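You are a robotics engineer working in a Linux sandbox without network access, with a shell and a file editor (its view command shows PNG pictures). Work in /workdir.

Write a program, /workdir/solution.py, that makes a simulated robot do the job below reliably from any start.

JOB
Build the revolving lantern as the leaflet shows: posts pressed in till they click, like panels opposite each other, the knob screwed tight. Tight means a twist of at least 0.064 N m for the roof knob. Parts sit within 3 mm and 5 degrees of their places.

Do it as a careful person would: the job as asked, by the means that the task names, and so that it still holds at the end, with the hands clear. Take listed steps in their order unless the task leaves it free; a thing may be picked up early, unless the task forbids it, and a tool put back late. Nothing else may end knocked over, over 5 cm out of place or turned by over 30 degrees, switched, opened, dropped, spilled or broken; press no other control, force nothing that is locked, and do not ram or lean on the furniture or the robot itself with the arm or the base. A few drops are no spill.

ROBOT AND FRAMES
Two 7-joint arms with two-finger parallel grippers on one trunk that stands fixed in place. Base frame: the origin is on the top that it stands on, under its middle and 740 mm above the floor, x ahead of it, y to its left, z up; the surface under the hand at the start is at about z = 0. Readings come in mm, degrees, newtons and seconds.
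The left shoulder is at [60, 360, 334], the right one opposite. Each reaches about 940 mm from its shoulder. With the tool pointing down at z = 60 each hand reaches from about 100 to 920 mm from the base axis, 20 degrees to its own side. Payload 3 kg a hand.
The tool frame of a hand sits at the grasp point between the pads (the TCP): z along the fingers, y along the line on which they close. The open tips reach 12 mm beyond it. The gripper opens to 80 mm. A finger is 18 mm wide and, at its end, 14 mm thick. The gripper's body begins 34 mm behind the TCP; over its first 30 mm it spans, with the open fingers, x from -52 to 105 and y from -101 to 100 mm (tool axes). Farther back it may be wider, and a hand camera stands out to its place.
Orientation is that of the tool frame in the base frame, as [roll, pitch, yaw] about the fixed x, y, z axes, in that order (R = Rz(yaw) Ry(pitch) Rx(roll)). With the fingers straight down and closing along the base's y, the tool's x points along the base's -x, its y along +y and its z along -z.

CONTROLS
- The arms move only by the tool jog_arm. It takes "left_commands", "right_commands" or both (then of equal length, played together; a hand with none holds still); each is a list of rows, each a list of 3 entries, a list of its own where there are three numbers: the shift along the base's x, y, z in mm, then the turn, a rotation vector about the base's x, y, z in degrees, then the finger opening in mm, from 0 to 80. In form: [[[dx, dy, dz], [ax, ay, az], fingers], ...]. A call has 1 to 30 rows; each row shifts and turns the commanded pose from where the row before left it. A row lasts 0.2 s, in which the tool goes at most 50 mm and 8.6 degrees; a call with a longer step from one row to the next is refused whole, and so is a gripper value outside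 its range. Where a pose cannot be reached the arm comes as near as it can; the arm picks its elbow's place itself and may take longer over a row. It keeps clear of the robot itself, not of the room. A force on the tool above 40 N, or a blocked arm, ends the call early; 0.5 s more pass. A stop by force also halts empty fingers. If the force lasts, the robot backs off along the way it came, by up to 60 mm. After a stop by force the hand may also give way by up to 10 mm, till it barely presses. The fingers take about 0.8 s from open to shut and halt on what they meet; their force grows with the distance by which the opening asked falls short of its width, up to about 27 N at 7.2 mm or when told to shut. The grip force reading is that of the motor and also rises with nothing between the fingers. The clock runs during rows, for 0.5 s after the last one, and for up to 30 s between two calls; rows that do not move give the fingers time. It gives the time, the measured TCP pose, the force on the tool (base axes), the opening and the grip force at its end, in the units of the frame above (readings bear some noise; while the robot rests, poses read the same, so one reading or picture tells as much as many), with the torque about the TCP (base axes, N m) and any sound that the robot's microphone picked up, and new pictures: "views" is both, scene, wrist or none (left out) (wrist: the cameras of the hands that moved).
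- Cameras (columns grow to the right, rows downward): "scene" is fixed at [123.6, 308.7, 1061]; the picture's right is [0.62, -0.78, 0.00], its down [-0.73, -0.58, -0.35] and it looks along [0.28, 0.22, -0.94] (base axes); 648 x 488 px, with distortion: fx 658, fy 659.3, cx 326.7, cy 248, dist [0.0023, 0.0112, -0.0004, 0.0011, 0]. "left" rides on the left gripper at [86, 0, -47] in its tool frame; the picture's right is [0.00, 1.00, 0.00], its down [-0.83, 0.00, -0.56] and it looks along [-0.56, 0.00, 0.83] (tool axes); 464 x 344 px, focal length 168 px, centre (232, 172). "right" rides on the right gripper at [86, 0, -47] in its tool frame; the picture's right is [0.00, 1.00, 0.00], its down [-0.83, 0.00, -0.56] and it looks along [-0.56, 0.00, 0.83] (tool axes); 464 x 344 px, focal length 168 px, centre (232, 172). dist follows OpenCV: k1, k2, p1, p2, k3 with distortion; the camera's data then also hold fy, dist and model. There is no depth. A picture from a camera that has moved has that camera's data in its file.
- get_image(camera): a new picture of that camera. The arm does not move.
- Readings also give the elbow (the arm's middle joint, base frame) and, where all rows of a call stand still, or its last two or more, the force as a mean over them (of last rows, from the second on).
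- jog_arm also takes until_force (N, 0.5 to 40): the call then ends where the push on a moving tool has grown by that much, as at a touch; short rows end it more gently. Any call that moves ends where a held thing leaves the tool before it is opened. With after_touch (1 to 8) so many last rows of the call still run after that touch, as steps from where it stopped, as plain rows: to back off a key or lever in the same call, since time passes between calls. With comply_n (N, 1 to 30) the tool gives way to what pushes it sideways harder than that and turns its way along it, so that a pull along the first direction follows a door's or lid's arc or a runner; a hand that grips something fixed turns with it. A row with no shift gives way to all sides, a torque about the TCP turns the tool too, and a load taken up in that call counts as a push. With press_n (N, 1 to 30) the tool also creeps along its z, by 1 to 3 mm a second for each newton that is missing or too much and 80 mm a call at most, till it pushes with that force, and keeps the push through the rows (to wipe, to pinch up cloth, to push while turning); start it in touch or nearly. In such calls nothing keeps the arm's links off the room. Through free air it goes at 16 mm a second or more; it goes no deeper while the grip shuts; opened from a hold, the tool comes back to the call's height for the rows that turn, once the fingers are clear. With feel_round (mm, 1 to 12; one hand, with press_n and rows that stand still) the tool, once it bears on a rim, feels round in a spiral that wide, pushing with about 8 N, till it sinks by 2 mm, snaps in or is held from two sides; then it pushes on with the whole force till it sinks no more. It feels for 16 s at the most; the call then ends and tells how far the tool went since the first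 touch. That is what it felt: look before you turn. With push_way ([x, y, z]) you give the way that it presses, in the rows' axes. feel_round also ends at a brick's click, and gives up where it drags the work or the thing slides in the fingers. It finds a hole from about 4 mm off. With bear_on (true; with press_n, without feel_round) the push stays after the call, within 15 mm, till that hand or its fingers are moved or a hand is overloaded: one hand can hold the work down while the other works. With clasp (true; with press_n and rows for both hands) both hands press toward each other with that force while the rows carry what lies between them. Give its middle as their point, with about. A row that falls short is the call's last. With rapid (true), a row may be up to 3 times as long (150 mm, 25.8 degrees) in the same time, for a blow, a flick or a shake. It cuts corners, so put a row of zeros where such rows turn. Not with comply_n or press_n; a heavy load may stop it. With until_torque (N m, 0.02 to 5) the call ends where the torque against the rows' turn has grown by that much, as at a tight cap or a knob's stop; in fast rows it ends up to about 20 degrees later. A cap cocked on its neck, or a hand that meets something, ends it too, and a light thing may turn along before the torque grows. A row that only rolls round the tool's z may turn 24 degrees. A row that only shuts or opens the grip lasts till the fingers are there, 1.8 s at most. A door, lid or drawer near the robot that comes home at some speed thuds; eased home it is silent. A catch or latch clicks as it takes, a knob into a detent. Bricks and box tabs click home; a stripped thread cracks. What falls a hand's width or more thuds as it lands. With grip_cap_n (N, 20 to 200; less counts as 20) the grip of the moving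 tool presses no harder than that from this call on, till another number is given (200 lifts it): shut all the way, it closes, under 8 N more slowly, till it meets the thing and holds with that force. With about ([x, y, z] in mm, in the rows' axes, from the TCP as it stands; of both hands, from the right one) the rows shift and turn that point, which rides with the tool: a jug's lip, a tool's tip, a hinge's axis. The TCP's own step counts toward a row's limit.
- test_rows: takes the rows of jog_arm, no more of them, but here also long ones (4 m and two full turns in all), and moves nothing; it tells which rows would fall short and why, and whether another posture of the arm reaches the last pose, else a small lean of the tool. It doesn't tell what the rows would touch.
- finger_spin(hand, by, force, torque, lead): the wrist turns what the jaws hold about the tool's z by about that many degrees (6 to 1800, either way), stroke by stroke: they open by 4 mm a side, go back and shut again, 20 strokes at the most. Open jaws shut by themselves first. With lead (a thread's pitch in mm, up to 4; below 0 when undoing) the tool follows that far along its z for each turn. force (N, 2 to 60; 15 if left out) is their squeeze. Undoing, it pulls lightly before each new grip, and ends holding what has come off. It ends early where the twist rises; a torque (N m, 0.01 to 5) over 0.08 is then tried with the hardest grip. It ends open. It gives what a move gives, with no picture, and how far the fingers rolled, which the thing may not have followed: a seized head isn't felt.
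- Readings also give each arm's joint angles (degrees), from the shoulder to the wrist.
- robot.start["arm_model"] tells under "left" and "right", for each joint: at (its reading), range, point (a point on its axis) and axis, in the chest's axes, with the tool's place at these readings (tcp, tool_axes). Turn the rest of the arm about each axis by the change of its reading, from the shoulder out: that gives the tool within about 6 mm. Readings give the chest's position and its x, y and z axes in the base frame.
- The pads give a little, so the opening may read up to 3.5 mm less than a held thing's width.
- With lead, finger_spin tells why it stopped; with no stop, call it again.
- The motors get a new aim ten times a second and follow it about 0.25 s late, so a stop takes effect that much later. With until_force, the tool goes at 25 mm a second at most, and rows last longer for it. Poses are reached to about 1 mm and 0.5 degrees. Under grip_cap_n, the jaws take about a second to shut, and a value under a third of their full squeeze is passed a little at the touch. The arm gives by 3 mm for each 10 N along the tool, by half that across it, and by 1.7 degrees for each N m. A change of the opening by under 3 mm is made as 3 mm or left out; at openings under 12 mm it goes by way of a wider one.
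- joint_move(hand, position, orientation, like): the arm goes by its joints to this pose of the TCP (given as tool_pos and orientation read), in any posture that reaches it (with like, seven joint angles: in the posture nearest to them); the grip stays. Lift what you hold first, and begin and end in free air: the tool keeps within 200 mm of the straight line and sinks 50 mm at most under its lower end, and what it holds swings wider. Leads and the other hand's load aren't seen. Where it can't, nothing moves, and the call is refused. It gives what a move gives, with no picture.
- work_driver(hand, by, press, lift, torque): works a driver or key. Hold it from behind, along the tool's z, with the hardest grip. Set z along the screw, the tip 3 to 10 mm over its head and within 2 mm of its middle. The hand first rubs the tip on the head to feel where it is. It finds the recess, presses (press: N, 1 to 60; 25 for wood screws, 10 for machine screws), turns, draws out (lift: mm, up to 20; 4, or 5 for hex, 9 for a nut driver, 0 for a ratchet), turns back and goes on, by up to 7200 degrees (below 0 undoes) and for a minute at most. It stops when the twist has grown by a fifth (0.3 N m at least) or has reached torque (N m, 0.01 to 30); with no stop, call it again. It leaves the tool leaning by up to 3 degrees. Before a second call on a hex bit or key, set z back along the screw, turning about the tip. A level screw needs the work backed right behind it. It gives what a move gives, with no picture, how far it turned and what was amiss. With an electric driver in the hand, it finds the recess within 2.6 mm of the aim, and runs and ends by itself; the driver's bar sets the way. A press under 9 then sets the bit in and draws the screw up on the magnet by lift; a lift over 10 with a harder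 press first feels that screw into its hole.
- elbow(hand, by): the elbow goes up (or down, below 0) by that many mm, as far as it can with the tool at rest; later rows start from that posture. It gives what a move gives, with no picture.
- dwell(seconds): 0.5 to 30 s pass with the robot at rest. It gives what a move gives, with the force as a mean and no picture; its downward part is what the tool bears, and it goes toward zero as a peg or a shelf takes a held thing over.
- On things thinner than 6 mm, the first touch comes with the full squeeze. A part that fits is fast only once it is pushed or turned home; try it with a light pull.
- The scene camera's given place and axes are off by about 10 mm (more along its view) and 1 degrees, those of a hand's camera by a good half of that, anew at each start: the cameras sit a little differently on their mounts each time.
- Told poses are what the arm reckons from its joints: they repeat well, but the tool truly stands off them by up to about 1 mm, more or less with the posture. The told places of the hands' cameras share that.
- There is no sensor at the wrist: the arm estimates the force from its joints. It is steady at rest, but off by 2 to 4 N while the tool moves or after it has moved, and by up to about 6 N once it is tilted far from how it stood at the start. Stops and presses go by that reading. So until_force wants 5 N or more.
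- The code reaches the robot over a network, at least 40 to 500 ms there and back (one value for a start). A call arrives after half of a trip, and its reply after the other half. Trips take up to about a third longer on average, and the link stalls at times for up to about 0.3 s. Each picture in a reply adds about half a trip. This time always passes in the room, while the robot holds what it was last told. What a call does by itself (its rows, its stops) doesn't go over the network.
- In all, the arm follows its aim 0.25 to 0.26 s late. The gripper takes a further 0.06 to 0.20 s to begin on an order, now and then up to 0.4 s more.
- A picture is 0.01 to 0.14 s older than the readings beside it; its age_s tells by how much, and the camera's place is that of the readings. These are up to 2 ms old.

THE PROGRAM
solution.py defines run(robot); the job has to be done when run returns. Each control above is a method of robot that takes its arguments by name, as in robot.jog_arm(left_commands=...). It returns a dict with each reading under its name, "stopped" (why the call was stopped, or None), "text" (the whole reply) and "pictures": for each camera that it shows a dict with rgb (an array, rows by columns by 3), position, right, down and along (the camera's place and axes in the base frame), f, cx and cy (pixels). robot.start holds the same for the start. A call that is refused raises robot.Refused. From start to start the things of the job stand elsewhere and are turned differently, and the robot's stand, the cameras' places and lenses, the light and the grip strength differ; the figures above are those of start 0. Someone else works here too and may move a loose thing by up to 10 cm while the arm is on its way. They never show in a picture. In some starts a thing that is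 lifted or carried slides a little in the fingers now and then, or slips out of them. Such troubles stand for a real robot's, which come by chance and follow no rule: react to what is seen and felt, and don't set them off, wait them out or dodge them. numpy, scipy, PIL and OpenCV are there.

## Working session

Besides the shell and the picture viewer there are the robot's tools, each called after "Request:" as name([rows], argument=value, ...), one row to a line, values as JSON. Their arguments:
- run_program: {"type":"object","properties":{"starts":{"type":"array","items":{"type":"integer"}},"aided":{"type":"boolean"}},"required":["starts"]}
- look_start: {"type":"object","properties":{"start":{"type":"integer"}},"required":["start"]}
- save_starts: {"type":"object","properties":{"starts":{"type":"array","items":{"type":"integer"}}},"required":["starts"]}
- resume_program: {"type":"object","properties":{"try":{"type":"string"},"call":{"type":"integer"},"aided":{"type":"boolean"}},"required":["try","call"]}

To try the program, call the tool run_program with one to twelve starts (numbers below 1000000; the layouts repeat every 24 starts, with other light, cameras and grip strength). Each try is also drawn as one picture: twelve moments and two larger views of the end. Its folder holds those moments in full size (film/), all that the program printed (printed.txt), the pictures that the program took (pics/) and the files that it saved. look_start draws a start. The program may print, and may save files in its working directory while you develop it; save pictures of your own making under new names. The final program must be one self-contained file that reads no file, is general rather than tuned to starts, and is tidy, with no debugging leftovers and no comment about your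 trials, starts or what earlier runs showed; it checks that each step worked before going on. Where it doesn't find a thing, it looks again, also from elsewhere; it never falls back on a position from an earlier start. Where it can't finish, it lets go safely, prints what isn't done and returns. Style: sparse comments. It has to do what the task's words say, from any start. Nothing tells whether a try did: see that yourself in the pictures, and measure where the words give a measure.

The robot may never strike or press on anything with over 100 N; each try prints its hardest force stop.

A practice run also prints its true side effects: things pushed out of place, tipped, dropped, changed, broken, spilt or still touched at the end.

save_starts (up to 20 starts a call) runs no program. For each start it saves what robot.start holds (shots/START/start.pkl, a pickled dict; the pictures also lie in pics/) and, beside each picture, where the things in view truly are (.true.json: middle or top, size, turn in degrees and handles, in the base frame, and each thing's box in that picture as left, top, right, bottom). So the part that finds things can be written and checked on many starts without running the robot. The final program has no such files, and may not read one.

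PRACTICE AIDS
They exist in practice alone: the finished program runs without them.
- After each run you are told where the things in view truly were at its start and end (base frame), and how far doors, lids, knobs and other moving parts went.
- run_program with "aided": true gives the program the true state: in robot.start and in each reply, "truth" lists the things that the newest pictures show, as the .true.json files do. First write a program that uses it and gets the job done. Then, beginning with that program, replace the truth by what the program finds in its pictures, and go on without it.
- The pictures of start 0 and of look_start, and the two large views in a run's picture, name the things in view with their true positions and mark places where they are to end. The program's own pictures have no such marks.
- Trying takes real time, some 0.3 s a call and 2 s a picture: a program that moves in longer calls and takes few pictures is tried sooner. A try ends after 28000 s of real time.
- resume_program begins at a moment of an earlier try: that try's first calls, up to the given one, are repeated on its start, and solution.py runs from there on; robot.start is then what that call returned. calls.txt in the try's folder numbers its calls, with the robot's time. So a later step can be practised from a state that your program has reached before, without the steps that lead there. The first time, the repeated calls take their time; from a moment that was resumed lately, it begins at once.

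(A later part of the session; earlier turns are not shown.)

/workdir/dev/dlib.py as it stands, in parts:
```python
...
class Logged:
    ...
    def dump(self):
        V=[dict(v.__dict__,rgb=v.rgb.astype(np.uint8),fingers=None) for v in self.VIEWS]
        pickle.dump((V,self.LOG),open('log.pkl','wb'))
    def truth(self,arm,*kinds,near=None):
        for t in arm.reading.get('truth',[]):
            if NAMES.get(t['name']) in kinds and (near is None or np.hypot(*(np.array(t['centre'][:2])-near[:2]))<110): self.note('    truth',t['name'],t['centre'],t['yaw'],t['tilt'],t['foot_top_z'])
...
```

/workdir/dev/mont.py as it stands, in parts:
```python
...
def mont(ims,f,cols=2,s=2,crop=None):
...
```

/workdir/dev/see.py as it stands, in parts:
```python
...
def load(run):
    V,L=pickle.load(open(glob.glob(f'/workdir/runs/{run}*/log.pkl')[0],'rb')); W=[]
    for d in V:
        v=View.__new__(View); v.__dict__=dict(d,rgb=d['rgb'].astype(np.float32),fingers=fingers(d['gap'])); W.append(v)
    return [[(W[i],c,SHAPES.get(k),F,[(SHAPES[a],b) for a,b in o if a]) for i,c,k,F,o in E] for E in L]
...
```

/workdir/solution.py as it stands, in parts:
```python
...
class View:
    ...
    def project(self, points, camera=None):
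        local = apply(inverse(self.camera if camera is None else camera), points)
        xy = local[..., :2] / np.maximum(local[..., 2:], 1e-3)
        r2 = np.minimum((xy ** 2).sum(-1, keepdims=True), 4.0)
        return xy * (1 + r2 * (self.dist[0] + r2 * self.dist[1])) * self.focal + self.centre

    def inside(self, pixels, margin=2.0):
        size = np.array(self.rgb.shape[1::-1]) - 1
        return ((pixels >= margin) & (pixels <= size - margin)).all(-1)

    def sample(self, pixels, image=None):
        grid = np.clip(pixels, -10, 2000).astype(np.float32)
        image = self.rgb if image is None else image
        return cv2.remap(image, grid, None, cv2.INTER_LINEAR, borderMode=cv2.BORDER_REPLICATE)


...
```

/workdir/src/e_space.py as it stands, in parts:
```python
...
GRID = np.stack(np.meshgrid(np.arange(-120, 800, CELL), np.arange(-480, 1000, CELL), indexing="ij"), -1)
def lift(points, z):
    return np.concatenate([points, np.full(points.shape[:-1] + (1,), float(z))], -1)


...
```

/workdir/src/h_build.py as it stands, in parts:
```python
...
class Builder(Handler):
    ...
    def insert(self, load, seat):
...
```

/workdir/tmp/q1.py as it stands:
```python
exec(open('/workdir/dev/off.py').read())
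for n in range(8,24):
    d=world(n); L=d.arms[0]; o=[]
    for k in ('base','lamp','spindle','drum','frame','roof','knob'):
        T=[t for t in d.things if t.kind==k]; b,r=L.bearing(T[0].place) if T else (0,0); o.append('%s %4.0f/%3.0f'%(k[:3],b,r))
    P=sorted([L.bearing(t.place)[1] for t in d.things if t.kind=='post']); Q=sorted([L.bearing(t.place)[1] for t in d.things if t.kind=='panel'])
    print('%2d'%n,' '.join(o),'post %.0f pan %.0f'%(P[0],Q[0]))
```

```bash
cd /workdir && cat src/h_build.py dev/dlib.py dev/e9.py dev/off.py dev/see.py tmp/p2.py tmp/n.sh tmp/e.sh
```

```text
# ---------------------------------------------------------------- building

# Height over its seat from which a part can strike, how far short of the seat it counts as in, and the push to send it home.
FITS = {"lamp": (8, 4, 8), "spindle": (16, 6, 0), "drum": (67, 6, 0), "post": (13, 6, 0), "panel": (110, 18, 6),
        "frame": (14, 3, 10), "roof": (10, 3, 10), "knob": (11, 12, 0)}


class Builder(Handler):
    def loose(self, kind, colour=None):
        return [t for t in self.things if t.kind == kind and t.seat is None and colour in (None, t.colour)]

    def fitted(self, kind):
        return [t for t in self.things if t.kind == kind and t.seat is not None]

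    def clearance(self, *without):
        """For each cell of the table between the kit's parts, the distance to the nearest thing."""
        heights = height_map([(t.shape, t.frame) for t in self.things if t not in without])
        free = (np.maximum(heights, self.clutter) < 4).astype(np.uint8)
        return cv2.distanceTransform(free, cv2.DIST_L2, 5) * CELL * self.area

    def aim(self, load):
        view = load.arm.view()
        self.refit_held(load, view)
        share, frame = self.refit_lantern([view])
        self.place_lantern(frame)

    def lower(self, load, seat, offset):
        """Brings the held part down on its seat; gives how far above it the part has stopped."""
        arm, entry = load.arm, FITS[load.thing.kind][0]

        def goal(height):
            return moved(self.base.frame @ seat, height * UP + offset) @ inverse(load.held)

        self.aim(load)
        for look, height in enumerate((entry + 14, entry + 6, entry + 8, entry + 8, entry + 8)):
            self.settle(arm, goal(height), look=True, until_force=10)
            self.aim(load)
            off = inverse(moved(self.base.frame @ seat, height * UP + offset)) @ load.frame
            self.note("off", off[:3, 3], turn_of(off))
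            if look and np.linalg.norm(off[:2, 3]) < 1.8 and np.linalg.norm(turn_of(off)) < 1.5:
                break
        arm.go(goal(entry + 3), goal(-6), step=5, until_force=7)
        self.note("in", load.frame[2, 3], arm=arm)
        self.check_load()
        return load.frame[2, 3] - seat[2, 3]

    def press(self, arm, force):
        """Pushes down with that force and eases off again."""
        arm.jog(arm.rest_rows(8), press_n=force, push_way=[0, 0, -1])
        self.note("press", self.load.frame[2, 3], arm=arm)
        heard = arm.heard
        arm.go(moved(arm.tool, 0.36 * force * UP), step=4, rest=1)
        self.note("eased", self.load.frame[2, 3], arm=arm)
        return heard or arm.heard

    def insert(self, load, seat):
        arm, kind = load.arm, load.thing.kind
        entry, within, push = FITS[kind]
        for attempt, offset in enumerate(((0, 0), (0, 0), (2, 0), (-2, 0), (0, 1.5), (0, -1.5), (4, 0), (-4, 0))):
            offset = unit(arm.tool[:3, :2].T * (1, 1, 0)).T @ offset
            if kind == "drum" and attempt:
                offset = offset / 2 + self.spindle_tip(arm) - apply(self.base.frame @ seat, (0, 0, 66)) * (1, 1, 0)
            left = self.lower(load, seat, offset)
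            clicked = arm.heard
            if left < within:
                break
            self.note("MISS", kind, left)
            arm.go(moved(arm.tool, (max(entry - left, 0) + 18) * UP), step=6, look=True)
            self.check_load()
        else:
            raise Failed("the %s does not go into its place" % kind)
        if push:
            self.press(arm, push)
        if kind == "post":
            for force in (16, 24, 30):
                if clicked:
                    break
                clicked = self.press(arm, force)
            self.note("clicked", clicked)

    def spindle_tip(self, arm):
        """Moves the drum out of the camera's way to see where the spindle points."""
        start = arm.tool
        arm.go(moved(start, -55 * start[:3, 0] * (1, 1, 0)), step=20, rest=1, look=True)
        self.check_load()
        frame = self.refit_leaning(self.fitted("spindle")[0], [arm.view()])[1]
        arm.go(start, step=20, rest=1, look=True)
        return apply(frame, (0, 0, 104)) * (1, 1, 0)

    def deliver(self, load, seats, top):
        """Carries the held part to the best of the seats and puts it in; gives the seat's number and the part's frame there."""
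        arm, kind = load.arm, load.thing.kind
        turned = [(index, seat @ flat(yaw=yaw)) for index, seat in enumerate(seats) for yaw in GRIPS[kind][4]]

        def test(arm, tool, slant, index, seat):
            return self.way(arm, moved(tool, -4 * UP), top) and (tool, index, seat)

        for _ in range(4):
            tools = [self.base.frame @ seat @ inverse(load.held) for _, seat in turned]
            prices = self.rate(arm, tools, load.gap + 14, self.space(load.thing), top)[0][0]
            choice = self.pick([(price, arm, tool, np.zeros(3), *entry) for price, tool, entry in zip(prices, tools, turned)], test)
            if not choice:
                break
            tool, index, seat = choice
            try:
                self.travel(arm, moved(tool, (FITS[kind][0] + 55) * UP), top, look=True)
                self.insert(load, seat)
                return index, seat
            except Blocked:
                self.shunned.append((arm, tool, np.zeros(3)))
                arm.go(moved(arm.tool, max(top - arm.tool[2, 3], 20) * UP), step=20)
        raise Failed("no way to bring the %s to its place" % kind)

    def install(self, thing, seats):
        """Puts the thing on one of the seats, given in the base's frame, and tells on which."""
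        for _ in range(8):
            try:
                if thing.kind == "knob":
                    self.stand_up(thing)
                arm, grasp, slant, top, _ = self.choose(thing, [self.base.frame @ seat for seat in seats])
                load = self.take(arm, thing, grasp, slant, top)
                index, seat = self.deliver(load, seats, top)
                break
            except Lost as lost:
                self.note("Lost:", lost)
                self.find(lost.thing)
        else:
            raise Failed("the %s kept getting away" % thing.kind)
        if thing.kind == "knob":
            return self.screw(load, seat)
        if thing.kind == "post" and not self.fitted("post"):
            self.make_room(load)
        self.release()
        self.truth(arm, thing.kind, "base", near=self.base.place)
        thing.seat = seat
        self.place_lantern(self.base.frame)
        view = arm.view()
        self.place_lantern(self.refit_lantern([view])[1])
        if thing.kind in ("spindle", "drum"):
            self.straighten(thing, view)
            return index
        share, frame = self.refit(thing, [view], 1.0)
        off = inverse(thing.frame) @ frame
        self.note("seat", thing.kind, share, off[:3, 3], turn_of(off))
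        if thing.kind in ("lamp", "roof"):
            thing.seat = inverse(self.base.frame) @ frame
            self.place_lantern(self.base.frame)
        return index

    def straighten(self, thing, view):
        """Sets the spindle, or the drum with it, upright where it has tipped in the lamp's hole."""
        for _ in range(4):
            share, frame = self.refit_leaning(thing, [view])
            if lean_of(frame) < 2:
                return
            upright, thing.frame = thing.frame, frame
            arm, grasp, slant, top, _ = self.choose(thing, [upright])
            load = self.seize(arm, thing, grasp, slant, top)
            arm.go(upright @ inverse(load.held), step=2, swing=1, rest=2)
            self.release()
            self.truth(arm, thing.kind, "base", near=self.base.place)
            view = arm.view()
            self.place_lantern(self.refit_lantern([view])[1])
        raise Failed("the %s does not stay upright" % thing.kind)

    def make_room(self, load):
        """Slides the lantern by its first post away from the left shoulder, where no hand could finish it."""
        arm, place = load.arm, self.base.place[:2]
        if self.arms[0].bearing(place)[1] > 335:
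            return
        free = self.clearance(self.base, *[t for t in self.things if t.seat is not None], load.thing)
        tall = cv2.distanceTransform((self.clutter < 90).astype(np.uint8), cv2.DIST_L2, 5) * CELL
        spots = GRID[free > 106]
        way = place + np.linspace(0.25, 1, 8)[:, None, None] * (spots - place)
        spots = spots[free[cells(way)].min(0) > min(102, free[cells(place)] - 3)]
        if not len(spots):
            return
        worth = (np.minimum(self.arms[0].bearing(spots)[1], 390) - 0.25 * np.linalg.norm(spots - place, axis=1)
                 + np.minimum(tall[cells(spots)], 150))
        start = arm.tool
        arm.go(moved(start, np.append(spots[worth.argmax()] - place, 0)), step=8, rest=1, until_force=16)
        self.note("dragged", spots[worth.argmax()], arm=arm)
        self.place_lantern(arm.tool @ inverse(start) @ self.base.frame)

    def screw(self, load, seat):
        arm = load.arm
        for by, torque in ((360, 0.04), (720, 0.04), (1080, 0.04), (1080, 0.04), (180, 0.075)):
            arm.call("finger_spin", hand=arm.hand, by=by, force=15, torque=torque, lead=1.5)
            self.note("spin", load.frame[2, 3], arm=arm)
            arm.opening = arm.gap
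            arm.jog(arm.rest_rows(1), look=True)
            self.refit_lantern([arm.view()])
            self.truth(arm, "knob", "base", "roof", near=self.base.place)
        self.release()

    def turnings(self, thing):
        """Plans to take the lying knob and set it down in the open, upright if the hand can tip that far."""
        space, free = self.space(thing), self.clearance(thing)
        heading = np.degrees(np.arctan2(thing.frame[1, 2], thing.frame[0, 2]))
        ways = [(0, -40, 22), (0, -46, 22), (0, -34, 22), (180, 22, -40)]
        ways += [(yaw, tilt, tilt) for yaw in range(0, 360, 18) for tilt in (0, -24, -36, -46)]
        plans = []
        for arm in self.arms:
            radius = arm.bearing(GRID)[1]
            worth = np.minimum(free, 150) - 0.3 * np.abs(radius - 480) - 0.5 * np.maximum(300 - self.arms[0].bearing(GRID)[1], 0)
            spot = GRID.reshape(-1, 2)[np.where(free > 50, worth, -1e4).argmax()]
            grasps = [pose((*apply(thing.frame, (0, 0, 12 if yaw % 180 < 30 or yaw % 180 > 150 else 17))[:2],
                            max(tip_depth(first) + 1, 0.9 * abs(first) - 22)), downward(heading + yaw, first))
                      for yaw, first, _ in ways]
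            take, slants = self.rate(arm, grasps, 56, space, 190, np.zeros((0, 3)))
            for k in np.flatnonzero(take.min(0) < 40):
                yaw, first, second = ways[k]
                tools = [pose((*spot, 0), downward(facing, second)) for facing in range(0, 360, 30)]
                low = apply(tools[0] @ inverse(grasps[k]) @ thing.frame, thing.shape.edges[:, :3])[:, 2].min()
                tools = [moved(tool, UP * max(0.5 - low, tip_depth(second) + 0.5)) for tool in tools]
                give = self.rate(arm, tools, 44, space, 190)[0][0]
                extra = 12 + abs(wrap(yaw, 90)) / 6 + 2 * (abs(wrap(yaw, 180)) > 45) if first == second else 0.3 * abs(abs(first - second) - 62)
                goals = [tools[j] for j in np.argsort(give)[:3] if give[j] < 56]
                plans += [(take[row, k] + give.min() + extra, arm, grasps[k], slants[row, k], 190, goals) for row in range(len(take))]
        return plans

    def stand_up(self, thing):
        for _ in range(5):
            if lean_of(thing.frame) < 20:
                return
            plan = self.pick(self.turnings(thing), self.feasible)
            if plan is None:
                raise Failed("no way to stand the knob up")
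            arm, grasp, slant, top, goal = plan
            opening = 44 + 12 * abs(grasp[:3, 1] @ thing.frame[:3, 2])
            self.note("== stand", 180 - lean_of(goal), goal[:3, 3])
            self.take(arm, thing, grasp, slant, top, opening)
            self.travel(arm, moved(goal, 25 * UP), top)
            arm.go(moved(goal, -UP), step=6, until_force=6)
            self.note("set", arm=arm)
            self.release()
            self.find(thing)
        raise Failed("the knob would not stand")

    def build(self):
        self.install(self.loose("lamp")[0], [flat(z=14)])
        self.install(self.loose("spindle")[0], [flat(*self.fitted("lamp")[0].seat[:2, 3], 20)])
        self.install(self.loose("drum")[0], [flat(*self.fitted("lamp")[0].seat[:2, 3], 58)])
        seats = [flat(*corner, 9) for corner in CORNERS]
        for post in self.loose("post"):
            seats.pop(self.install(post, seats))
        self.truth(self.active, "drum", "base", near=self.base.place)
        self.straighten(self.fitted("drum")[0], self.active.view())
        sides = [flat(yaw=yaw) @ flat(0, SOCKET, BASE_TOP) for yaw in SQUARE]
        first, second = self.loose("panel", "red")
        index = self.install(first, sides)
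        self.install(second, [sides[index - 2]])
        sides = [sides[index - 1], sides[index - 3]]
        for panel in self.loose("panel", "yellow"):
            sides.pop(self.install(panel, sides))
        self.install(self.loose("frame")[0], [flat(z=132)])
        self.install(self.loose("roof")[0], [flat(z=136)])
        self.install(self.loose("knob")[0], [self.fitted("roof")[0].seat @ flat(z=61)])
import pickle, traceback, time
np.set_printoptions(precision=2, suppress=True, linewidth=190)
NAMES={'lantern base':'base','round lamp':'lamp','brass spindle':'spindle','picture drum':'drum','top frame':'frame','lantern roof':'roof','grooved post':'post','roof knob':'knob','red lantern panel':'panel','yellow lantern panel':'panel'}
class Logged:
    LOG=[]; VIEWS=[]; TEXT=[]
    def note(self,*words,arm=None,entries=None,**data):
        s=' '.join(('%.2f'%w if isinstance(w,float) else str(w)) for w in words)
        if arm is not None:
            r=arm.reading; extra=[l for l in r['text'].split('\n') if l.strip() and not l.startswith(('clock','left_','right_','chest','left joints','right joints','stops so'))]
            s+=' %s t%.0f %s F%s M%s gap %.1f/%.0f %s'%(arm.hand[0],r['clock'],arm.tool[:3,3].round(1),arm.force,r[arm.hand+'_moment'],arm.gap,r[arm.hand+'_grasp_force'],' | '.join(extra)[:260])
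        if entries is not None:
            names={id(v):k for k,v in SHAPES.items()}; E=[]
            for e in entries:
                if not any(e[0] is v for v in self.VIEWS): self.VIEWS.append(e[0])
                E.append(([e[0] is v for v in self.VIEWS].index(True),e[1],names.get(id(e[2])),e[3],[(names.get(id(a)),b) for a,b in e[4]]))
            s='#%d '%len(self.LOG)+s; self.LOG.append(E)
        self.TEXT.append(s); open('notes.txt','a').write(s+'\n')
    def dump(self):
        V=[dict(v.__dict__,rgb=v.rgb.astype(np.uint8),fingers=None) for v in self.VIEWS]
        pickle.dump((V,self.LOG),open('log.pkl','wb'))
    def truth(self,arm,*kinds,near=None):
        for t in arm.reading.get('truth',[]):
            if NAMES.get(t['name']) in kinds and (near is None or np.hypot(*(np.array(t['centre'][:2])-near[:2]))<110): self.note('    truth',t['name'],t['centre'],t['yaw'],t['tilt'],t['foot_top_z'])
    def check(self,load):
        h={'lamp':12,'spindle':52,'drum':29,'post':68.5,'panel':54,'frame':5.5,'roof':36,'knob':18}[load.thing.kind]; c=apply(load.frame,(0,0,h))
        for t in load.arm.reading.get('truth',[]):
            if NAMES.get(t['name'])==load.thing.kind and np.linalg.norm(c-t['centre'])<30: self.note('    err',load.thing.kind,((t['centre']-c)@load.arm.tool[:3,:3]).round(1),'tilt',t['tilt'],'%.1f'%lean_of(load.frame))
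    def from_truth(self,tr):
        T=[]
        for t in tr:
            k=NAMES.get(t['name']); c=t['centre']
            if not k:
                if 'leaflet' in t['name']:
                    loc=apply(inverse(flat(c[0],c[1],0,t['yaw'])),lift(GRID,0)); m=(abs(loc[...,0])<210)&(abs(loc[...,1])<97)
                    self.clutter[m]=np.maximum(self.clutter[m],np.minimum((loc[...,1][m]+97)*1.9,265))
                elif 'hold' not in t['name']:
                    loc=apply(inverse(flat(c[0],c[1],0,t['yaw'])),lift(GRID,0)); m=(abs(loc[...,0])<t['size'][0]/2+2)&(abs(loc[...,1])<t['size'][1]/2+2)
                    self.clutter[m]=np.maximum(self.clutter[m],t['foot_top_z'][1])
                continue
            F=flat(c[0],c[1],t['foot_top_z'][0],t['yaw'])
            if k=='knob': F=flat(c[0],c[1],13,t['yaw'])@pose((0,0,0),turn((0,90,0)))@pose((0,0,-18))
            T.append(Thing(k,F,t['name'].split()[0] if k=='panel' else None))
        P=sorted([t for t in T if t.kind=='post'],key=lambda t:t.place[0]); T.append(Thing('rack',flat(*P[1].place[:2],0,yaw_of(P[1].frame)+90)))
        P=[t for t in T if t.kind=='panel']; T.append(Thing('stand',flat(*np.mean([p.place[:2] for p in P],0),0,yaw_of(P[0].frame))))
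        self.things=T; self.base=[t for t in T if t.kind=='base'][0]
        self.area=np.zeros(GRID.shape[:2],np.uint8); cv2.fillConvexPoly(self.area,cv2.convexHull(np.array([cells(t.place)[::-1] for t in T],np.int32)),1); self.area=cv2.dilate(self.area,disc(30))
    def true_survey(self):
        tr={}
        def add(r):
            for t in r['truth']: tr[(t['name'],tuple(t['centre']))]=t
        add(self.robot.start); L,R=self.arms; S=[]
        for a in self.arms:
            a.opening=0.0; a.go(moved(a.tool,UP*max(1,360-a.tool[2,3])))
        self.park(R); self.active=L
        for b,r in((62,400),(15,400),(-38,420)):
            self.travel(L,self.polar(L,b,r,310,-28),310,look=True); add(L.reading); S.append(L.view())
        self.from_truth(tr.values()); self.calibrate(L); self.use(R); R.opening=0.0
        for b,r in((72,560),(45,430)):
            self.travel(R,self.polar(R,b,r,310,-28),310,look=True); add(R.reading); S.append(R.view())
        self.calibrate(R)
        for v in S: v.camera=v.told@nudge(self.arms[v.hand=='right'].lens)
        self.note('survey',entries=[(v,v.camera,self.base.shape,self.base.frame,[]) for v in S])
        pickle.dump(list(tr.values()),open('truth.pkl','wb'))

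    def true_find(self,thing):
        arm=self.active; arm.opening=60.; arm.go(moved(arm.tool,UP*max(1,170-arm.tool[2,3])),rest=2,look=True)
        C=[t for t in arm.reading['truth'] if NAMES.get(t['name'])==thing.kind and (thing.colour or '') in t['name'] and not any(o is not thing and o.kind==thing.kind and np.hypot(*(o.place[:2]-t['centre'][:2]))<12 for o in self.things)]
        if not C: raise Failed('not seen '+thing.kind)
        t=min(C,key=lambda t:np.hypot(*(thing.place[:2]-t['centre'][:2]))); c=t['centre']; self.note('FOUND',thing.kind,c,t['yaw'],t['tilt'],t['foot_top_z'],'was',thing.place)
        thing.frame=flat(c[0],c[1],t['foot_top_z'][0],t['yaw'])
        if thing.kind=='knob' and t['tilt']>60: thing.frame=flat(c[0],c[1],13,t['yaw'])@pose((0,0,0),turn((0,90,0)))@pose((0,0,-18))
        elif t['tilt']>15: raise Failed('fallen '+thing.kind)
class Dev(Logged,Builder):
    find=Logged.true_find
def run(robot):
    d=Dev(robot)
    try: d.true_survey(); d.build()
    except Exception: d.note('EXC',traceback.format_exc()[-400:])
    d.dump()
import sys,pickle,glob,json
for f in sorted(glob.glob('/workdir/src/[a-h]_*.py'))+['/workdir/dev/dlib.py']: exec(open(f).read())
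class Fake:
    def __init__(s,n): s.start=pickle.load(open(f'/workdir/shots/{n}/start.pkl','rb'))
def truth(n):
    tr={}
    for f in glob.glob(f'/workdir/shots/{n}/pics/*.true.json'):
        for t in json.load(open(f))['things']: tr[(t['name'],tuple(t['centre']))]=t
    return list(tr.values())
class Off(Logged,Handler):
    def note(self,*a,**k): pass
def world(n):
    d=Off(Fake(n)); d.from_truth(truth(n)); return d
import sys,pickle,glob
sys.path.insert(0,'/workdir/dev')
for f in sorted(glob.glob('/workdir/src/[a-h]_*.py')): exec(open(f).read())
np.set_printoptions(precision=2,suppress=True,linewidth=170)
from mont import mont
def load(run):
    V,L=pickle.load(open(glob.glob(f'/workdir/runs/{run}*/log.pkl')[0],'rb')); W=[]
    for d in V:
        v=View.__new__(View); v.__dict__=dict(d,rgb=d['rgb'].astype(np.float32),fingers=fingers(d['gap'])); W.append(v)
    return [[(W[i],c,SHAPES.get(k),F,[(SHAPES[a],b) for a,b in o if a]) for i,c,k,F,o in E] for E in L]
def overlay(entries,size=520,pad=14,dots=True,box=None):
    v=entries[-1][0]; entries=[e for e in entries if e[0] is v]
    SS=[Sight(*e) for e in entries]; SS=[S for S in SS if len(S.points)]
    if box is None:
        a=np.vstack([S.pixels for S in SS]) if SS else np.array([[150,120],[310,330]])
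        c=(a.min(0)+a.max(0))/2; h=np.ptp(a,axis=0).max()/2+pad
    else: c=np.array(box[:2],float); h=box[2]
    s=size/(2*h); M=np.array([[s,0,size/2-s*c[0]],[0,s,size/2-s*c[1]]])
    im=cv2.warpAffine(v.rgb[:,:,::-1].astype(np.uint8),M,(size,size),flags=cv2.INTER_CUBIC)
    for S in SS if dots else []:
        S.measure(2); ok=((np.abs(S.offsets)<0.9)&(S.weights>0.15)).any(1)
        for p,o in zip(S.pixels,ok): cv2.circle(im,tuple(int(round(t*16)) for t in M@[*p,1]),24,(0,255,0) if o else (255,0,255),-1,cv2.LINE_AA,4)
    return im
if __name__=='__main__':
    L=load(sys.argv[1]); ims=[]
    for t in sys.argv[2].split(','):
        n=int(t.rstrip('rf')); ims.append((t,overlay(L[n],int(sys.argv[4]) if len(sys.argv)>4 else 480,dots='r' not in t,box=(232,172,232) if 'f' in t else None)))
    mont(ims,'/workdir/tmp/a.png',int(sys.argv[3]) if len(sys.argv)>3 else 4,1)
def ortho(v,cam,F,xr,yr,s=8,grid=10):
    xs=np.arange(xr[0],xr[1],1/s); ys=np.arange(yr[1],yr[0],-1/s)
    P=F[:3,3]+xs[None,:,None]*F[:3,0]+ys[:,None,None]*F[:3,1]
    im=cv2.remap(v.rgb[:,:,::-1].astype(np.uint8),v.project(P,cam).astype(np.float32),None,cv2.INTER_CUBIC)
    for y in range(int(np.ceil(yr[0]/grid)*grid),int(yr[1]),grid):
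        r=int((yr[1]-y)*s); cv2.line(im,(0,r),(14,r),(255,255,0),1); cv2.putText(im,str(y),(16,r+4),0,0.4,(255,255,0),1)
    for x in range(int(np.ceil(xr[0]/grid)*grid),int(xr[1]),grid):
        c=int((x-xr[0])*s); cv2.line(im,(c,im.shape[0]-12),(c,im.shape[0]),(255,255,0),1); cv2.putText(im,str(x),(c-6,im.shape[0]-14),0,0.4,(255,255,0),1)
    return im

def bundle(make,d0,groups,sp=(1.5,1.5,1.5,1,1,1),sd=1.5,reaches=(4,3,2,2,2),fixed=()):
    """groups: list of (F,[(view,cam,others)])"""
    names=[k for k in d0 if k not in fixed]; n=len(names); x=np.zeros(n+6*len(groups)); prior=np.array([sd]*n+list(sp)*len(groups))
    shape=lambda x: make(**dict(d0,**{k:d0[k]+x[i] for i,k in enumerate(names)}))
    for reach in reaches:
        sh0=shape(x); alt=[shape(x+0.01*np.eye(len(x))[i]) for i in range(n)]; J=[];O=[];W=[];E=[]
        for g,(F0,vs) in enumerate(groups):
            p=x[n+6*g:n+6*g+6]; F=F0@nudge(p)
            for v,c,o in vs:
                S=Sight(v,c,sh0,F,o); E.append((v,c,sh0,F,o))
                if not len(S.points): continue
                S.measure(reach); j=np.zeros((len(S.points),len(x))); eye=apply(inverse(F),c[:3,3])
                f=lambda G,P:((v.project(apply(G,P),c)-S.pixels)*S.normal).sum(1)/0.01
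                for i in range(n): j[:,i]=f(F,alt[i].outline(eye)[S.keep,:3])
                for i in range(6): j[:,n+6*g+i]=f(F0@nudge(p+0.01*np.eye(6)[i]),S.points)
                J.append(j);O.append(S.offsets);W.append(S.weights)
        J,O,W=np.vstack(J),np.vstack(O),np.vstack(W); ch=np.zeros(len(x))
        for w in np.geomspace(reach*.6,reach*.25,5):
            m=O-(J@ch)[:,None]; vo=W*np.exp(-.5*(m/w)**2); pk=vo.argmax(1)[:,None]; wt=np.take_along_axis(vo,pk,1)[:,0]/.36
            N=J.T@(J*wt[:,None])+np.diag(prior**-2.); ch=np.linalg.solve(N,J.T@(wt*np.take_along_axis(O,pk,1)[:,0])-x/prior**2)
        x=x+ch
    sg=np.sqrt(np.diag(np.linalg.inv(N)))
    print('share %.2f'%((np.abs(m)<.9)&(W>.15)).any(1).mean(),' '.join(f'{k}={d0[k]+x[i]:.2f}({sg[i]:.2f})' for i,k in enumerate(names)),'mean pose',x[n:].reshape(-1,6).mean(0))
    return E
def gather(runs,kind,least=0.7,far=230):
    G=[]; seen=set()
    for r in runs:
        for E in load(r):
            for v,c,sh,F,o in E:
                key=(id(v),tuple((F[:3,3]/20).round()))
                if sh is SHAPES[kind] and key not in seen and np.linalg.norm(c[:3,3]-F[:3,3])<far:
                    S=Sight(v,c,sh,F,o)
                    if len(S.points)<20: continue
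                    S.measure(2)
                    if ((np.abs(S.offsets)<0.9)&(S.weights>0.15)).any(1).mean()>least: G.append((F,[(v,c,o)])); seen.add(key)
        globals().setdefault('KEEP',[]).append(G)
    return G
exec(open('/workdir/dev/off.py').read())
for n in map(int,sys.argv[1:]):
    d=world(n); o=[]
    for k,z in (('lamp',14),('spindle',20)):
        t=[t for t in d.things if t.kind==k][0]; t0=time.time()
        P=sorted(d.plan(t,[d.base.frame@flat(z=z)]),key=lambda p:p[0]); P=[p for p in P if p[0]<56]
        o.append(k+' n%d/%d '%(sum(p[1].hand=='left' for p in P),len(P))+' '.join('%s%.0f/%d%s'%(p[1].hand[0],p[0],round(180-lean_of(p[2])),'s'*int(p[3].any())) for p in P[::4][:5])+' (%.0fs)'%(time.time()-t0))
    print(n,' | '.join(o),flush=True)
#!/bin/bash
# usage: n.sh run [pattern]
sed 's/stopped in row \([0-9]*\) ([a-z]* hand): the force on the tool changed by as much as was asked; the commanded.*/TOUCH\1/; s/ M\[[^]]*\]//; s/; the commanded pose.*//; s/  */ /g' runs/$1*/notes.txt | grep -E "${2:-.}" | cut -c1-${3:-170}
#!/bin/bash
# mean abs in-hand error by kind
cat $(for r in "$@"; do ls runs/$r*/notes.txt; done) | grep " err " | tr -d '[]' | awk '{k=$2; n[k]++; for(i=3;i<=5;i++){s[k,i]+=$i; a=$i<0?-$i:$i; if(a>m[k,i])m[k,i]=a}} END{for(k in n) printf "%s n%d mean %.1f %.1f %.1f max %.1f %.1f %.1f\n",k,n[k],s[k,3]/n[k],s[k,4]/n[k],s[k,5]/n[k],m[k,3],m[k,4],m[k,5]}'
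```

```bash
cd /workdir && ls runs && cat dev/mont.py && python3 tmp/q1.py | head -30 && python3 - <<'E'
import sys; sys.path.insert(0,'dev')
from see import *
L=load('018_start22') if glob.glob('runs/018_start22*') else load('018')
ims=[(str(i),e[0].rgb[:,:,::-1].astype(np.uint8)) for i,e in enumerate(L[2])]
mont(ims,'tmp/a.png',3,1)
E
```

```text
003_start0
004_start1
005_start1
006_start14
006_start2
006_start6
007_start2
008_start3
009_start3
010_start17
011_start41
012_start20
012_start23
012_start6
013_start23
013_start6
014_start12
014_start20
014_start3
014_start30
015_start14
015_start22
015_start3
016_start8
017_start14
017_start22
017_start3
017_start8
018_start14
018_start22
018_start3
019_start22
import pickle,cv2,numpy as np,sys
def mont(ims,f,cols=2,s=2,crop=None):
    a=[]
    for n,im in ims:
        if crop: im=im[crop[1]:crop[3],crop[0]:crop[2]]
        b=cv2.resize(np.ascontiguousarray(im),None,fx=s,fy=s,interpolation=cv2.INTER_CUBIC)
        cv2.putText(b,n,(4,16),0,0.55,(255,255,0),2); a.append(b)
    H=max(b.shape[0] for b in a);W=max(b.shape[1] for b in a)
    a=[np.pad(b,((0,H-b.shape[0]),(0,W-b.shape[1]),(0,0))) for b in a]
    while len(a)%cols: a.append(a[0]*0)
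    cv2.imwrite(f,np.vstack([np.hstack(a[i:i+cols]) for i in range(0,len(a),cols)]))
if __name__=='__main__':
    import argparse
    p=argparse.ArgumentParser();p.add_argument('run');p.add_argument('tags');p.add_argument('-o',default='tmp/a.png');p.add_argument('-c',type=int,default=2);p.add_argument('-s',type=float,default=2);p.add_argument('--crop')
    a=p.parse_args()
    import glob
    L=pickle.load(open(glob.glob(f'runs/{a.run}*/log.pkl')[0],'rb'))
    ims=[]
    for t in a.tags.split(','):
        t,_,c=t.partition(':')
        l=[l for l in L if l['tag']==t][-1]
        ims.append((t,l['pictures'][c or l['hand']]['rgb'][:,:,::-1]))
    mont(ims,a.o,a.c,a.s,[int(v) for v in a.crop.split(',')] if a.crop else None)
 8 bas  -48/343 lam   39/179 spi   27/273 dru  -29/448 fra   -6/186 roo   -3/387 kno    0/  0 post 312 pan 298
 9 bas  -72/440 lam   -2/546 spi  -23/282 dru  -54/557 fra  -70/243 roo  -38/443 kno    9/141 post 323 pan 293
10 bas  -66/460 lam    5/188 spi  -35/156 dru  -51/557 fra  -48/322 roo  -32/453 kno  -74/217 post 195 pan 385
11 bas  -68/430 lam    9/438 spi  -24/190 dru  -55/581 fra  -57/279 roo  -39/495 kno   15/192 post 234 pan 411
12 bas  -41/250 lam   59/324 spi   47/280 dru  -16/397 fra   18/204 roo    8/388 kno   76/289 post 312 pan 480
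13 bas  -75/484 lam -103/132 spi  -24/278 dru  -58/549 fra  -54/341 roo  -40/503 kno   24/172 post 318 pan 327
14 bas  -44/216 lam   72/310 spi   62/240 dru  -30/427 fra   21/223 roo    3/381 kno   21/466 post 265 pan 485
15 bas  -41/267 lam   33/585 spi   52/247 dru  -25/394 fra   11/188 roo    6/362 kno   67/275 post 279 pan 429
16 bas  -64/411 lam   35/141 spi   -9/184 dru  -46/615 fra  -46/253 roo  -29/449 kno  -80/182 post 229 pan 300
17 bas  -70/474 lam    3/200 spi  -29/206 dru  -53/574 fra  -52/305 roo  -36/482 kno  -15/457 post 246 pan 344
18 bas  -70/479 lam  -53/144 spi  -22/233 dru  -54/690 fra  -57/303 roo  -34/450 kno   -8/158 post 276 pan 404
19 bas  -43/234 lam   76/217 spi   47/310 dru  -20/406 fra    6/225 roo   15/395 kno   59/180 post 341 pan 389
20 bas  -58/581 lam   14/182 spi  -31/175 dru  -48/467 fra  -59/330 roo  -32/427 kno   -2/450 post 215 pan 267
21 bas  -75/494 lam   12/212 spi  -28/229 dru  -54/637 fra  -56/334 roo  -38/446 kno  -51/132 post 267 pan 327
22 bas  -75/541 lam  -14/242 spi  -51/162 dru  -52/678 fra  -68/318 roo  -42/497 kno  -13/152 post 195 pan 401
23 bas  -72/485 lam   16/188 spi  -23/297 dru  -54/610 fra  -75/260 roo  -33/474 kno  -50/309 post 341 pan 306
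```

View /workdir/tmp/a.png

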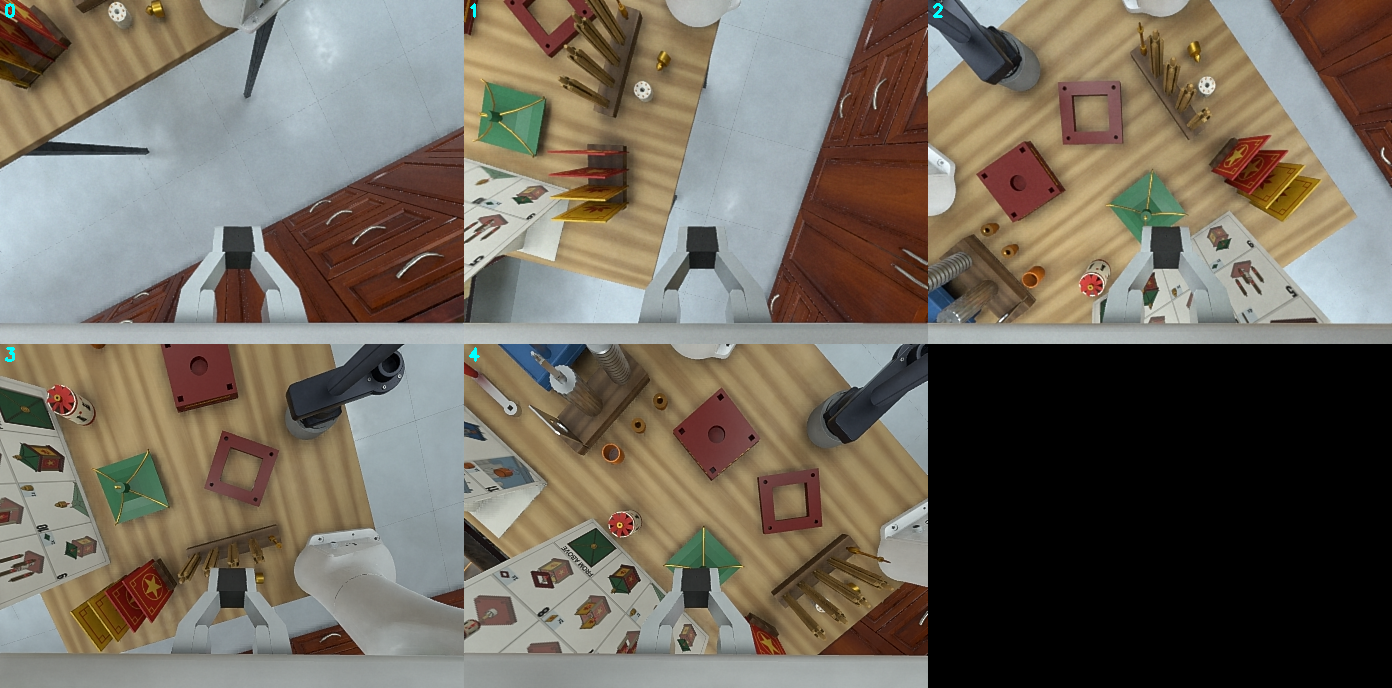

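```bash
cd /workdir && python3 - <<'E'
import sys; sys.path.insert(0,'dev')
from mont import mont
import pickle,numpy as np
ims=[]
for n in range(24):
    s=pickle.load(open(f'shots/{n}/start.pkl','rb')); p=s['pictures']['scene']
    ims.append((str(n),np.asarray(p['rgb'])[:,:,::-1]))
    if n<24: print(n,np.round(p['position']),np.round(p['along'],2),round(p['f']),np.round(s['left_tool_pos']),np.round(s['right_tool_pos']))
mont(ims,'tmp/a.png',6,0.5)
E
```

```text
0 [ 124.  309. 1061.] [ 0.28  0.22 -0.94] 658 [ 69. 780. 253.] [480.  70. 273.]
1 [ 88. 163. 984.] [ 0.28 -0.06 -0.96] 613 [485. 462. 248.] [631.  19. 251.]
2 [ 144.  153. 1014.] [ 0.11  0.02 -0.99] 481 [392. 501. 323.] [610.  71. 312.]
3 [-157. -294.  649.] [ 0.57  0.53 -0.64] 639 [387. 429. 279.] [604.  93. 243.]
4 [  68.   56. 1009.] [ 0.18  0.07 -0.98] 478 [485. 465. 306.] [556. -65. 341.]
5 [ 153.  160. 1014.] [ 0.13 -0.   -0.99] 466 [308. 448. 351.] [578.   8. 313.]
6 [ 140.  134. 1008.] [ 0.19  0.02 -0.98] 571 [467. 502. 349.] [556. -64. 308.]
7 [ 63.  45. 964.] [ 0.21  0.15 -0.97] 447 [324. 503. 330.] [563.  91. 288.]
8 [142.  79. 988.] [ 0.2   0.16 -0.97] 532 [428. 461. 352.] [610.  23. 254.]
9 [ 135.  -67. 1010.] [ 0.16  0.19 -0.97] 430 [414. 499. 353.] [607.  -6. 256.]
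10 [  64.   29. 1036.] [ 0.21  0.13 -0.97] 465 [415. 561. 353.] [560. -12. 330.]
11 [-47.  79. 942.] [ 0.37  0.07 -0.93] 466 [492. 458. 296.] [485.  10. 262.]
12 [  73. 1022.  748.] [ 0.28 -0.65 -0.7 ] 542 [442. 506. 287.] [557.  52. 321.]
13 [ 140.   -9. 1037.] [ 0.17  0.04 -0.98] 372 [435. 334. 324.] [637. -44. 301.]
14 [  96.  563. 1111.] [ 0.24 -0.09 -0.97] 396 [ 69. 780. 284.] [650.  41. 254.]
15 [  92.  337. 1060.] [ 0.3   0.01 -0.95] 619 [ 69. 780. 292.] [517.  29. 282.]
16 [ 114.   73. 1026.] [ 0.17  0.03 -0.98] 512 [327. 505. 326.] [552.   5. 336.]
17 [  39.   47. 1013.] [ 0.22  0.1  -0.97] 452 [416. 508. 298.] [660.  17. 254.]
18 [ 124.  109. 1036.] [ 0.15  0.01 -0.99] 501 [457. 480. 298.] [557.  37. 278.]
19 [  84.  718. 1051.] [ 0.29 -0.36 -0.89] 453 [ 68. 780. 247.] [581.   8. 334.]
20 [  31.   99. 1004.] [ 0.24  0.01 -0.97] 571 [500. 465. 305.] [590. -56. 325.]
21 [ 103.  203. 1026.] [ 0.16 -0.18 -0.97] 554 [492. 457. 258.] [584. -56. 263.]
22 [  48.   30. 1051.] [ 0.2   0.03 -0.98] 495 [558. 374. 291.] [ 676. -153.  336.]
23 [ 101.   25. 1032.] [ 0.14  0.03 -0.99] 498 [523. 421. 310.] [684. -22. 298.]
```

View /workdir/tmp/a.png

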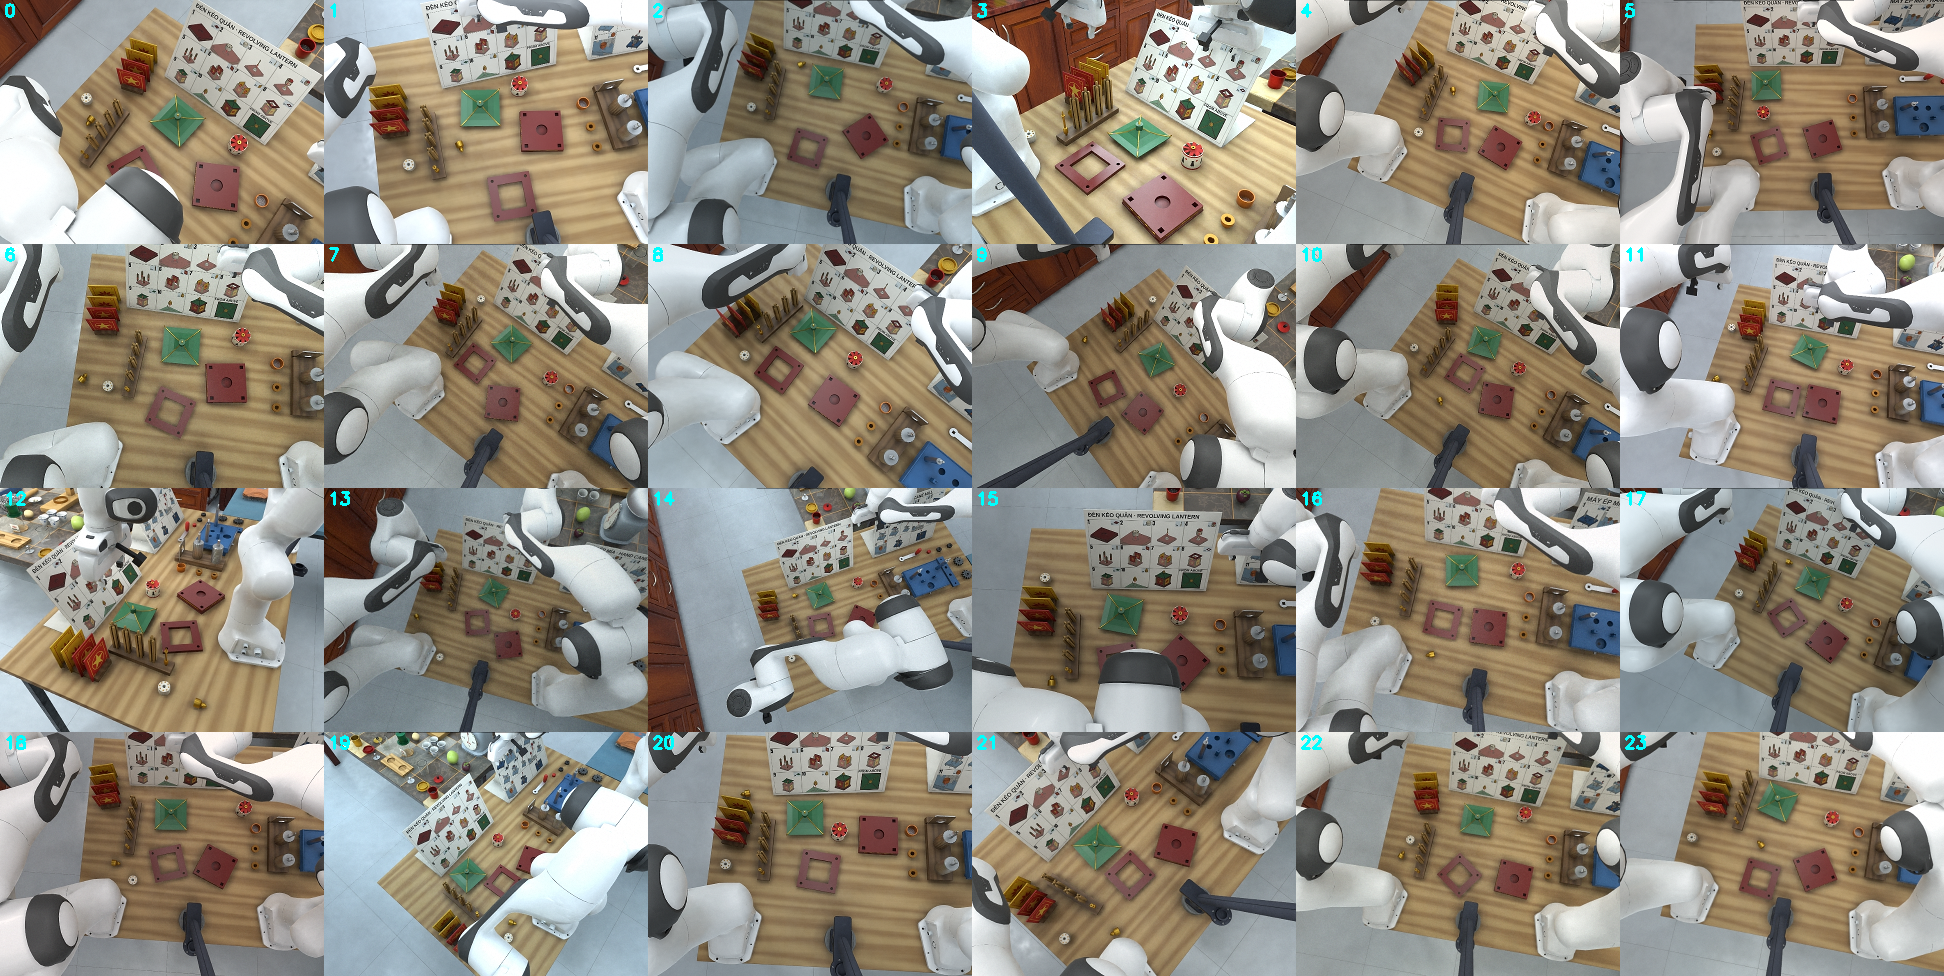

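```bash
cd /workdir && cat > dev/data.py <<'E'
import sys,os
sys.path.insert(0,'/workdir/dev')
from see import *
import see
def surveys():
    f='/workdir/tmp/surveys.pkl'
    D=pickle.load(open(f,'rb')) if os.path.exists(f) else {}
    new=False
    for r in sorted(glob.glob('/workdir/runs/*/truth.pkl')):
        name=r.split('/')[-2]
        if name in D or not os.path.exists(r.replace('truth','log')): continue
        V,L=pickle.load(open(r.replace('truth','log'),'rb'))
        E=[e for e in L[:6] if len(e)>=5 and e[0][2]=='base' and not e[0][4]]
        D[name]=([V[e[0]] for e in E[0]],pickle.load(open(r,'rb'))) if E else None; new=True
    if new: pickle.dump(D,open(f,'wb'))
    return {k:v for k,v in D.items() if v}
def views_of(V,G=None):
    G=G or vars(see); W=[]
    for d in V:
        v=G['View'].__new__(G['View']); v.__dict__=dict(d,rgb=d['rgb'].astype(np.float32),fingers=G['fingers'](d['gap'])); W.append(v)
    return W
if __name__=='__main__':
    for k,(V,T) in surveys().items():
        o=[]
        for v in views_of(V):
            P=lift(GRID[(GRID[...,0]>120)&(GRID[...,0]<500)&(GRID[...,1]>-200)&(GRID[...,1]<480)],0); px=v.project(P); px=px[v.inside(px)&(px[:,1]<220)]
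            o.append(str(np.median(v.sample(px[None,:30000])[0],0).astype(int)) if len(px)>500 else '-')
        print(k,len(T),*o)
E
python3 dev/data.py; python3 - <<'E'
import pickle
T=pickle.load(open('/workdir/runs/018_start22/truth.pkl','rb'))
for t in T: print(t['name'],t['centre'],t['size'],t['yaw'],t['tilt'],t['foot_top_z'])
E
```

```text
lantern base [199.0, -163.0, 11.0] [140.0, 140.0, 22.0] -6.0 0 [0.0, 22.0]
red lantern panel [445.0, 248.0, 59.0] [98.0, 3.0, 108.0] -77.0 2 [5.0, 113.0]
yellow lantern panel [523.0, 266.0, 59.0] [98.0, 3.0, 108.0] -77.0 2 [5.0, 113.0]
red lantern panel [484.0, 257.0, 59.0] [98.0, 3.0, 108.0] -77.0 2 [5.0, 113.0]
yellow lantern panel [562.0, 274.0, 59.0] [98.0, 3.0, 108.0] -77.0 2 [5.0, 113.0]
round lamp [294.0, 300.0, 12.0] [36.0, 36.0, 24.0] -159.0 0 [0.0, 24.0]
brass spindle [162.0, 234.0, 56.0] [14.0, 14.0, 104.0] -93.0 0 [4.0, 108.0]
picture drum [481.0, -171.0, 29.0] [57.0, 56.0, 58.0] 165.0 0 [0.0, 58.0]
top frame [179.0, 65.0, 6.0] [136.0, 136.0, 11.0] -37.0 0 [0.0, 11.0]
lantern roof [430.0, 28.0, 36.0] [132.0, 132.0, 72.0] -91.0 0 [0.0, 72.0]
grooved post [342.0, 225.0, 75.0] [18.0, 18.0, 137.0] -93.0 0 [6.0, 143.0]
grooved post [297.0, 228.0, 75.0] [18.0, 18.0, 137.0] -93.0 0 [6.0, 143.0]
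grooved post [252.0, 230.0, 75.0] [18.0, 18.0, 137.0] -93.0 0 [6.0, 143.0]
grooved post [207.0, 232.0, 75.0] [18.0, 18.0, 137.0] -93.0 0 [6.0, 143.0]
roof knob [226.0, 323.0, 13.0] [26.0, 26.0, 36.0] -6.0 90 [0.0, 26.0]
lantern leaflet [644.0, -36.0, 133.0] [420.0, 193.0, 265.0] -93.0 0 [0.0, 265.0]
mill bed [301.0, -585.0, 84.0] [220.0, 178.0, 168.0] -90.0 0 [0.0, 168.0]
panel holder [501.0, 261.0, 11.0] [80.0, 150.0, 22.0] -77.0 0 [0.0, 22.0]
post holder [252.0, 230.0, 10.0] [44.0, 224.0, 19.0] 87.0 0 [0.0, 19.0]Traceback (most recent call last):
  File "/workdir/dev/data.py", line 23, in <module>
    for k,(V,T) in surveys().items():
                   ~~~~~~~^^
  File "/workdir/dev/data.py", line 12, in surveys
    V,L=pickle.load(open(r.replace('truth','log'),'rb'))
    ^^^
ValueError: too many values to unpack (expected 2)
```

```bash
cd /workdir && sed -i "s/        V,L=pickle.load(open(r.replace('truth','log'),'rb'))/        X=pickle.load(open(r.replace('truth','log'),'rb'))\n        if len(X)!=2: D[name]=None; continue\n        V,L=X/" dev/data.py && python3 dev/data.py
```

```text
007_start2 19 [111  83  59] [167 145 102] [148 127  90] [178 144 104] [181 144 103]
010_start17 20 [141 113  79] [145 126  88] [160 138  97] [146 124  89] [151 124  88]
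011_start41 20 [147 118  80] [147 127  86] [159 136  94] [157 133  96] [169 140  99]
012_start20 20 [96 70 46] [113 102  73] [119 104  76] [140 124  93] [147 126  94]
012_start23 20 [133 103  72] [159 136  95] [147 124  88] [132 105  71] [159 127  85]
012_start6 20 [162 129  89] [154 128  89] [151 124  86] [137 116  84] [145 118  83]
013_start23 20 [133 104  72] [159 136  95] [146 124  88] [132 106  71] [147 117  78]
013_start6 20 [161 128  89] [155 128  89] [150 123  86] [137 117  84] [145 119  84]
014_start12 19 [134 122  89] [126 111  80] [132 116  86] [136 120  95] [150 135 108]
014_start20 20 [96 70 47] [113 101  72] [124 109  80] [141 124  93] [164 141 105]
014_start3 19 [105  87  63] [135 121  87] [133 117  84] [150 125  89] [147 123  88]
014_start30 20 [141 112  76] [155 129  88] [133 109  74] [146 124  88] [159 130  91]
015_start14 21 [161 145 105] [139 117  84] [153 132  97] [126 108  85] [133 116  93]
015_start3 19 [105  86  63] [135 121  87] [129 113  81] [138 115  82] [164 137  98]
017_start14 21 [142 128  92] [145 123  89] [158 136 100] [126 107  84] [133 117  93]
017_start22 19 [144 122  86] [146 129  92] [148 127  93] [127 111  79] [135 115  82]
017_start3 19 [116  95  70] [125 112  80] [136 119  86] [143 120  85] [145 121  86]
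017_start8 23 [123 116  82] [142 122  85] [154 130  91] [141 125  93] [136 122  89]
018_start14 21 [142 128  92] [146 123  89] [153 132  97] [125 107  84] [139 122  97]
018_start22 19 [144 122  87] [146 129  92] [148 127  93] [127 111  79] [135 115  82]
018_start3 19 [116  96  70] [124 112  80] [136 120  86] [141 117  83] [156 130  92]
```

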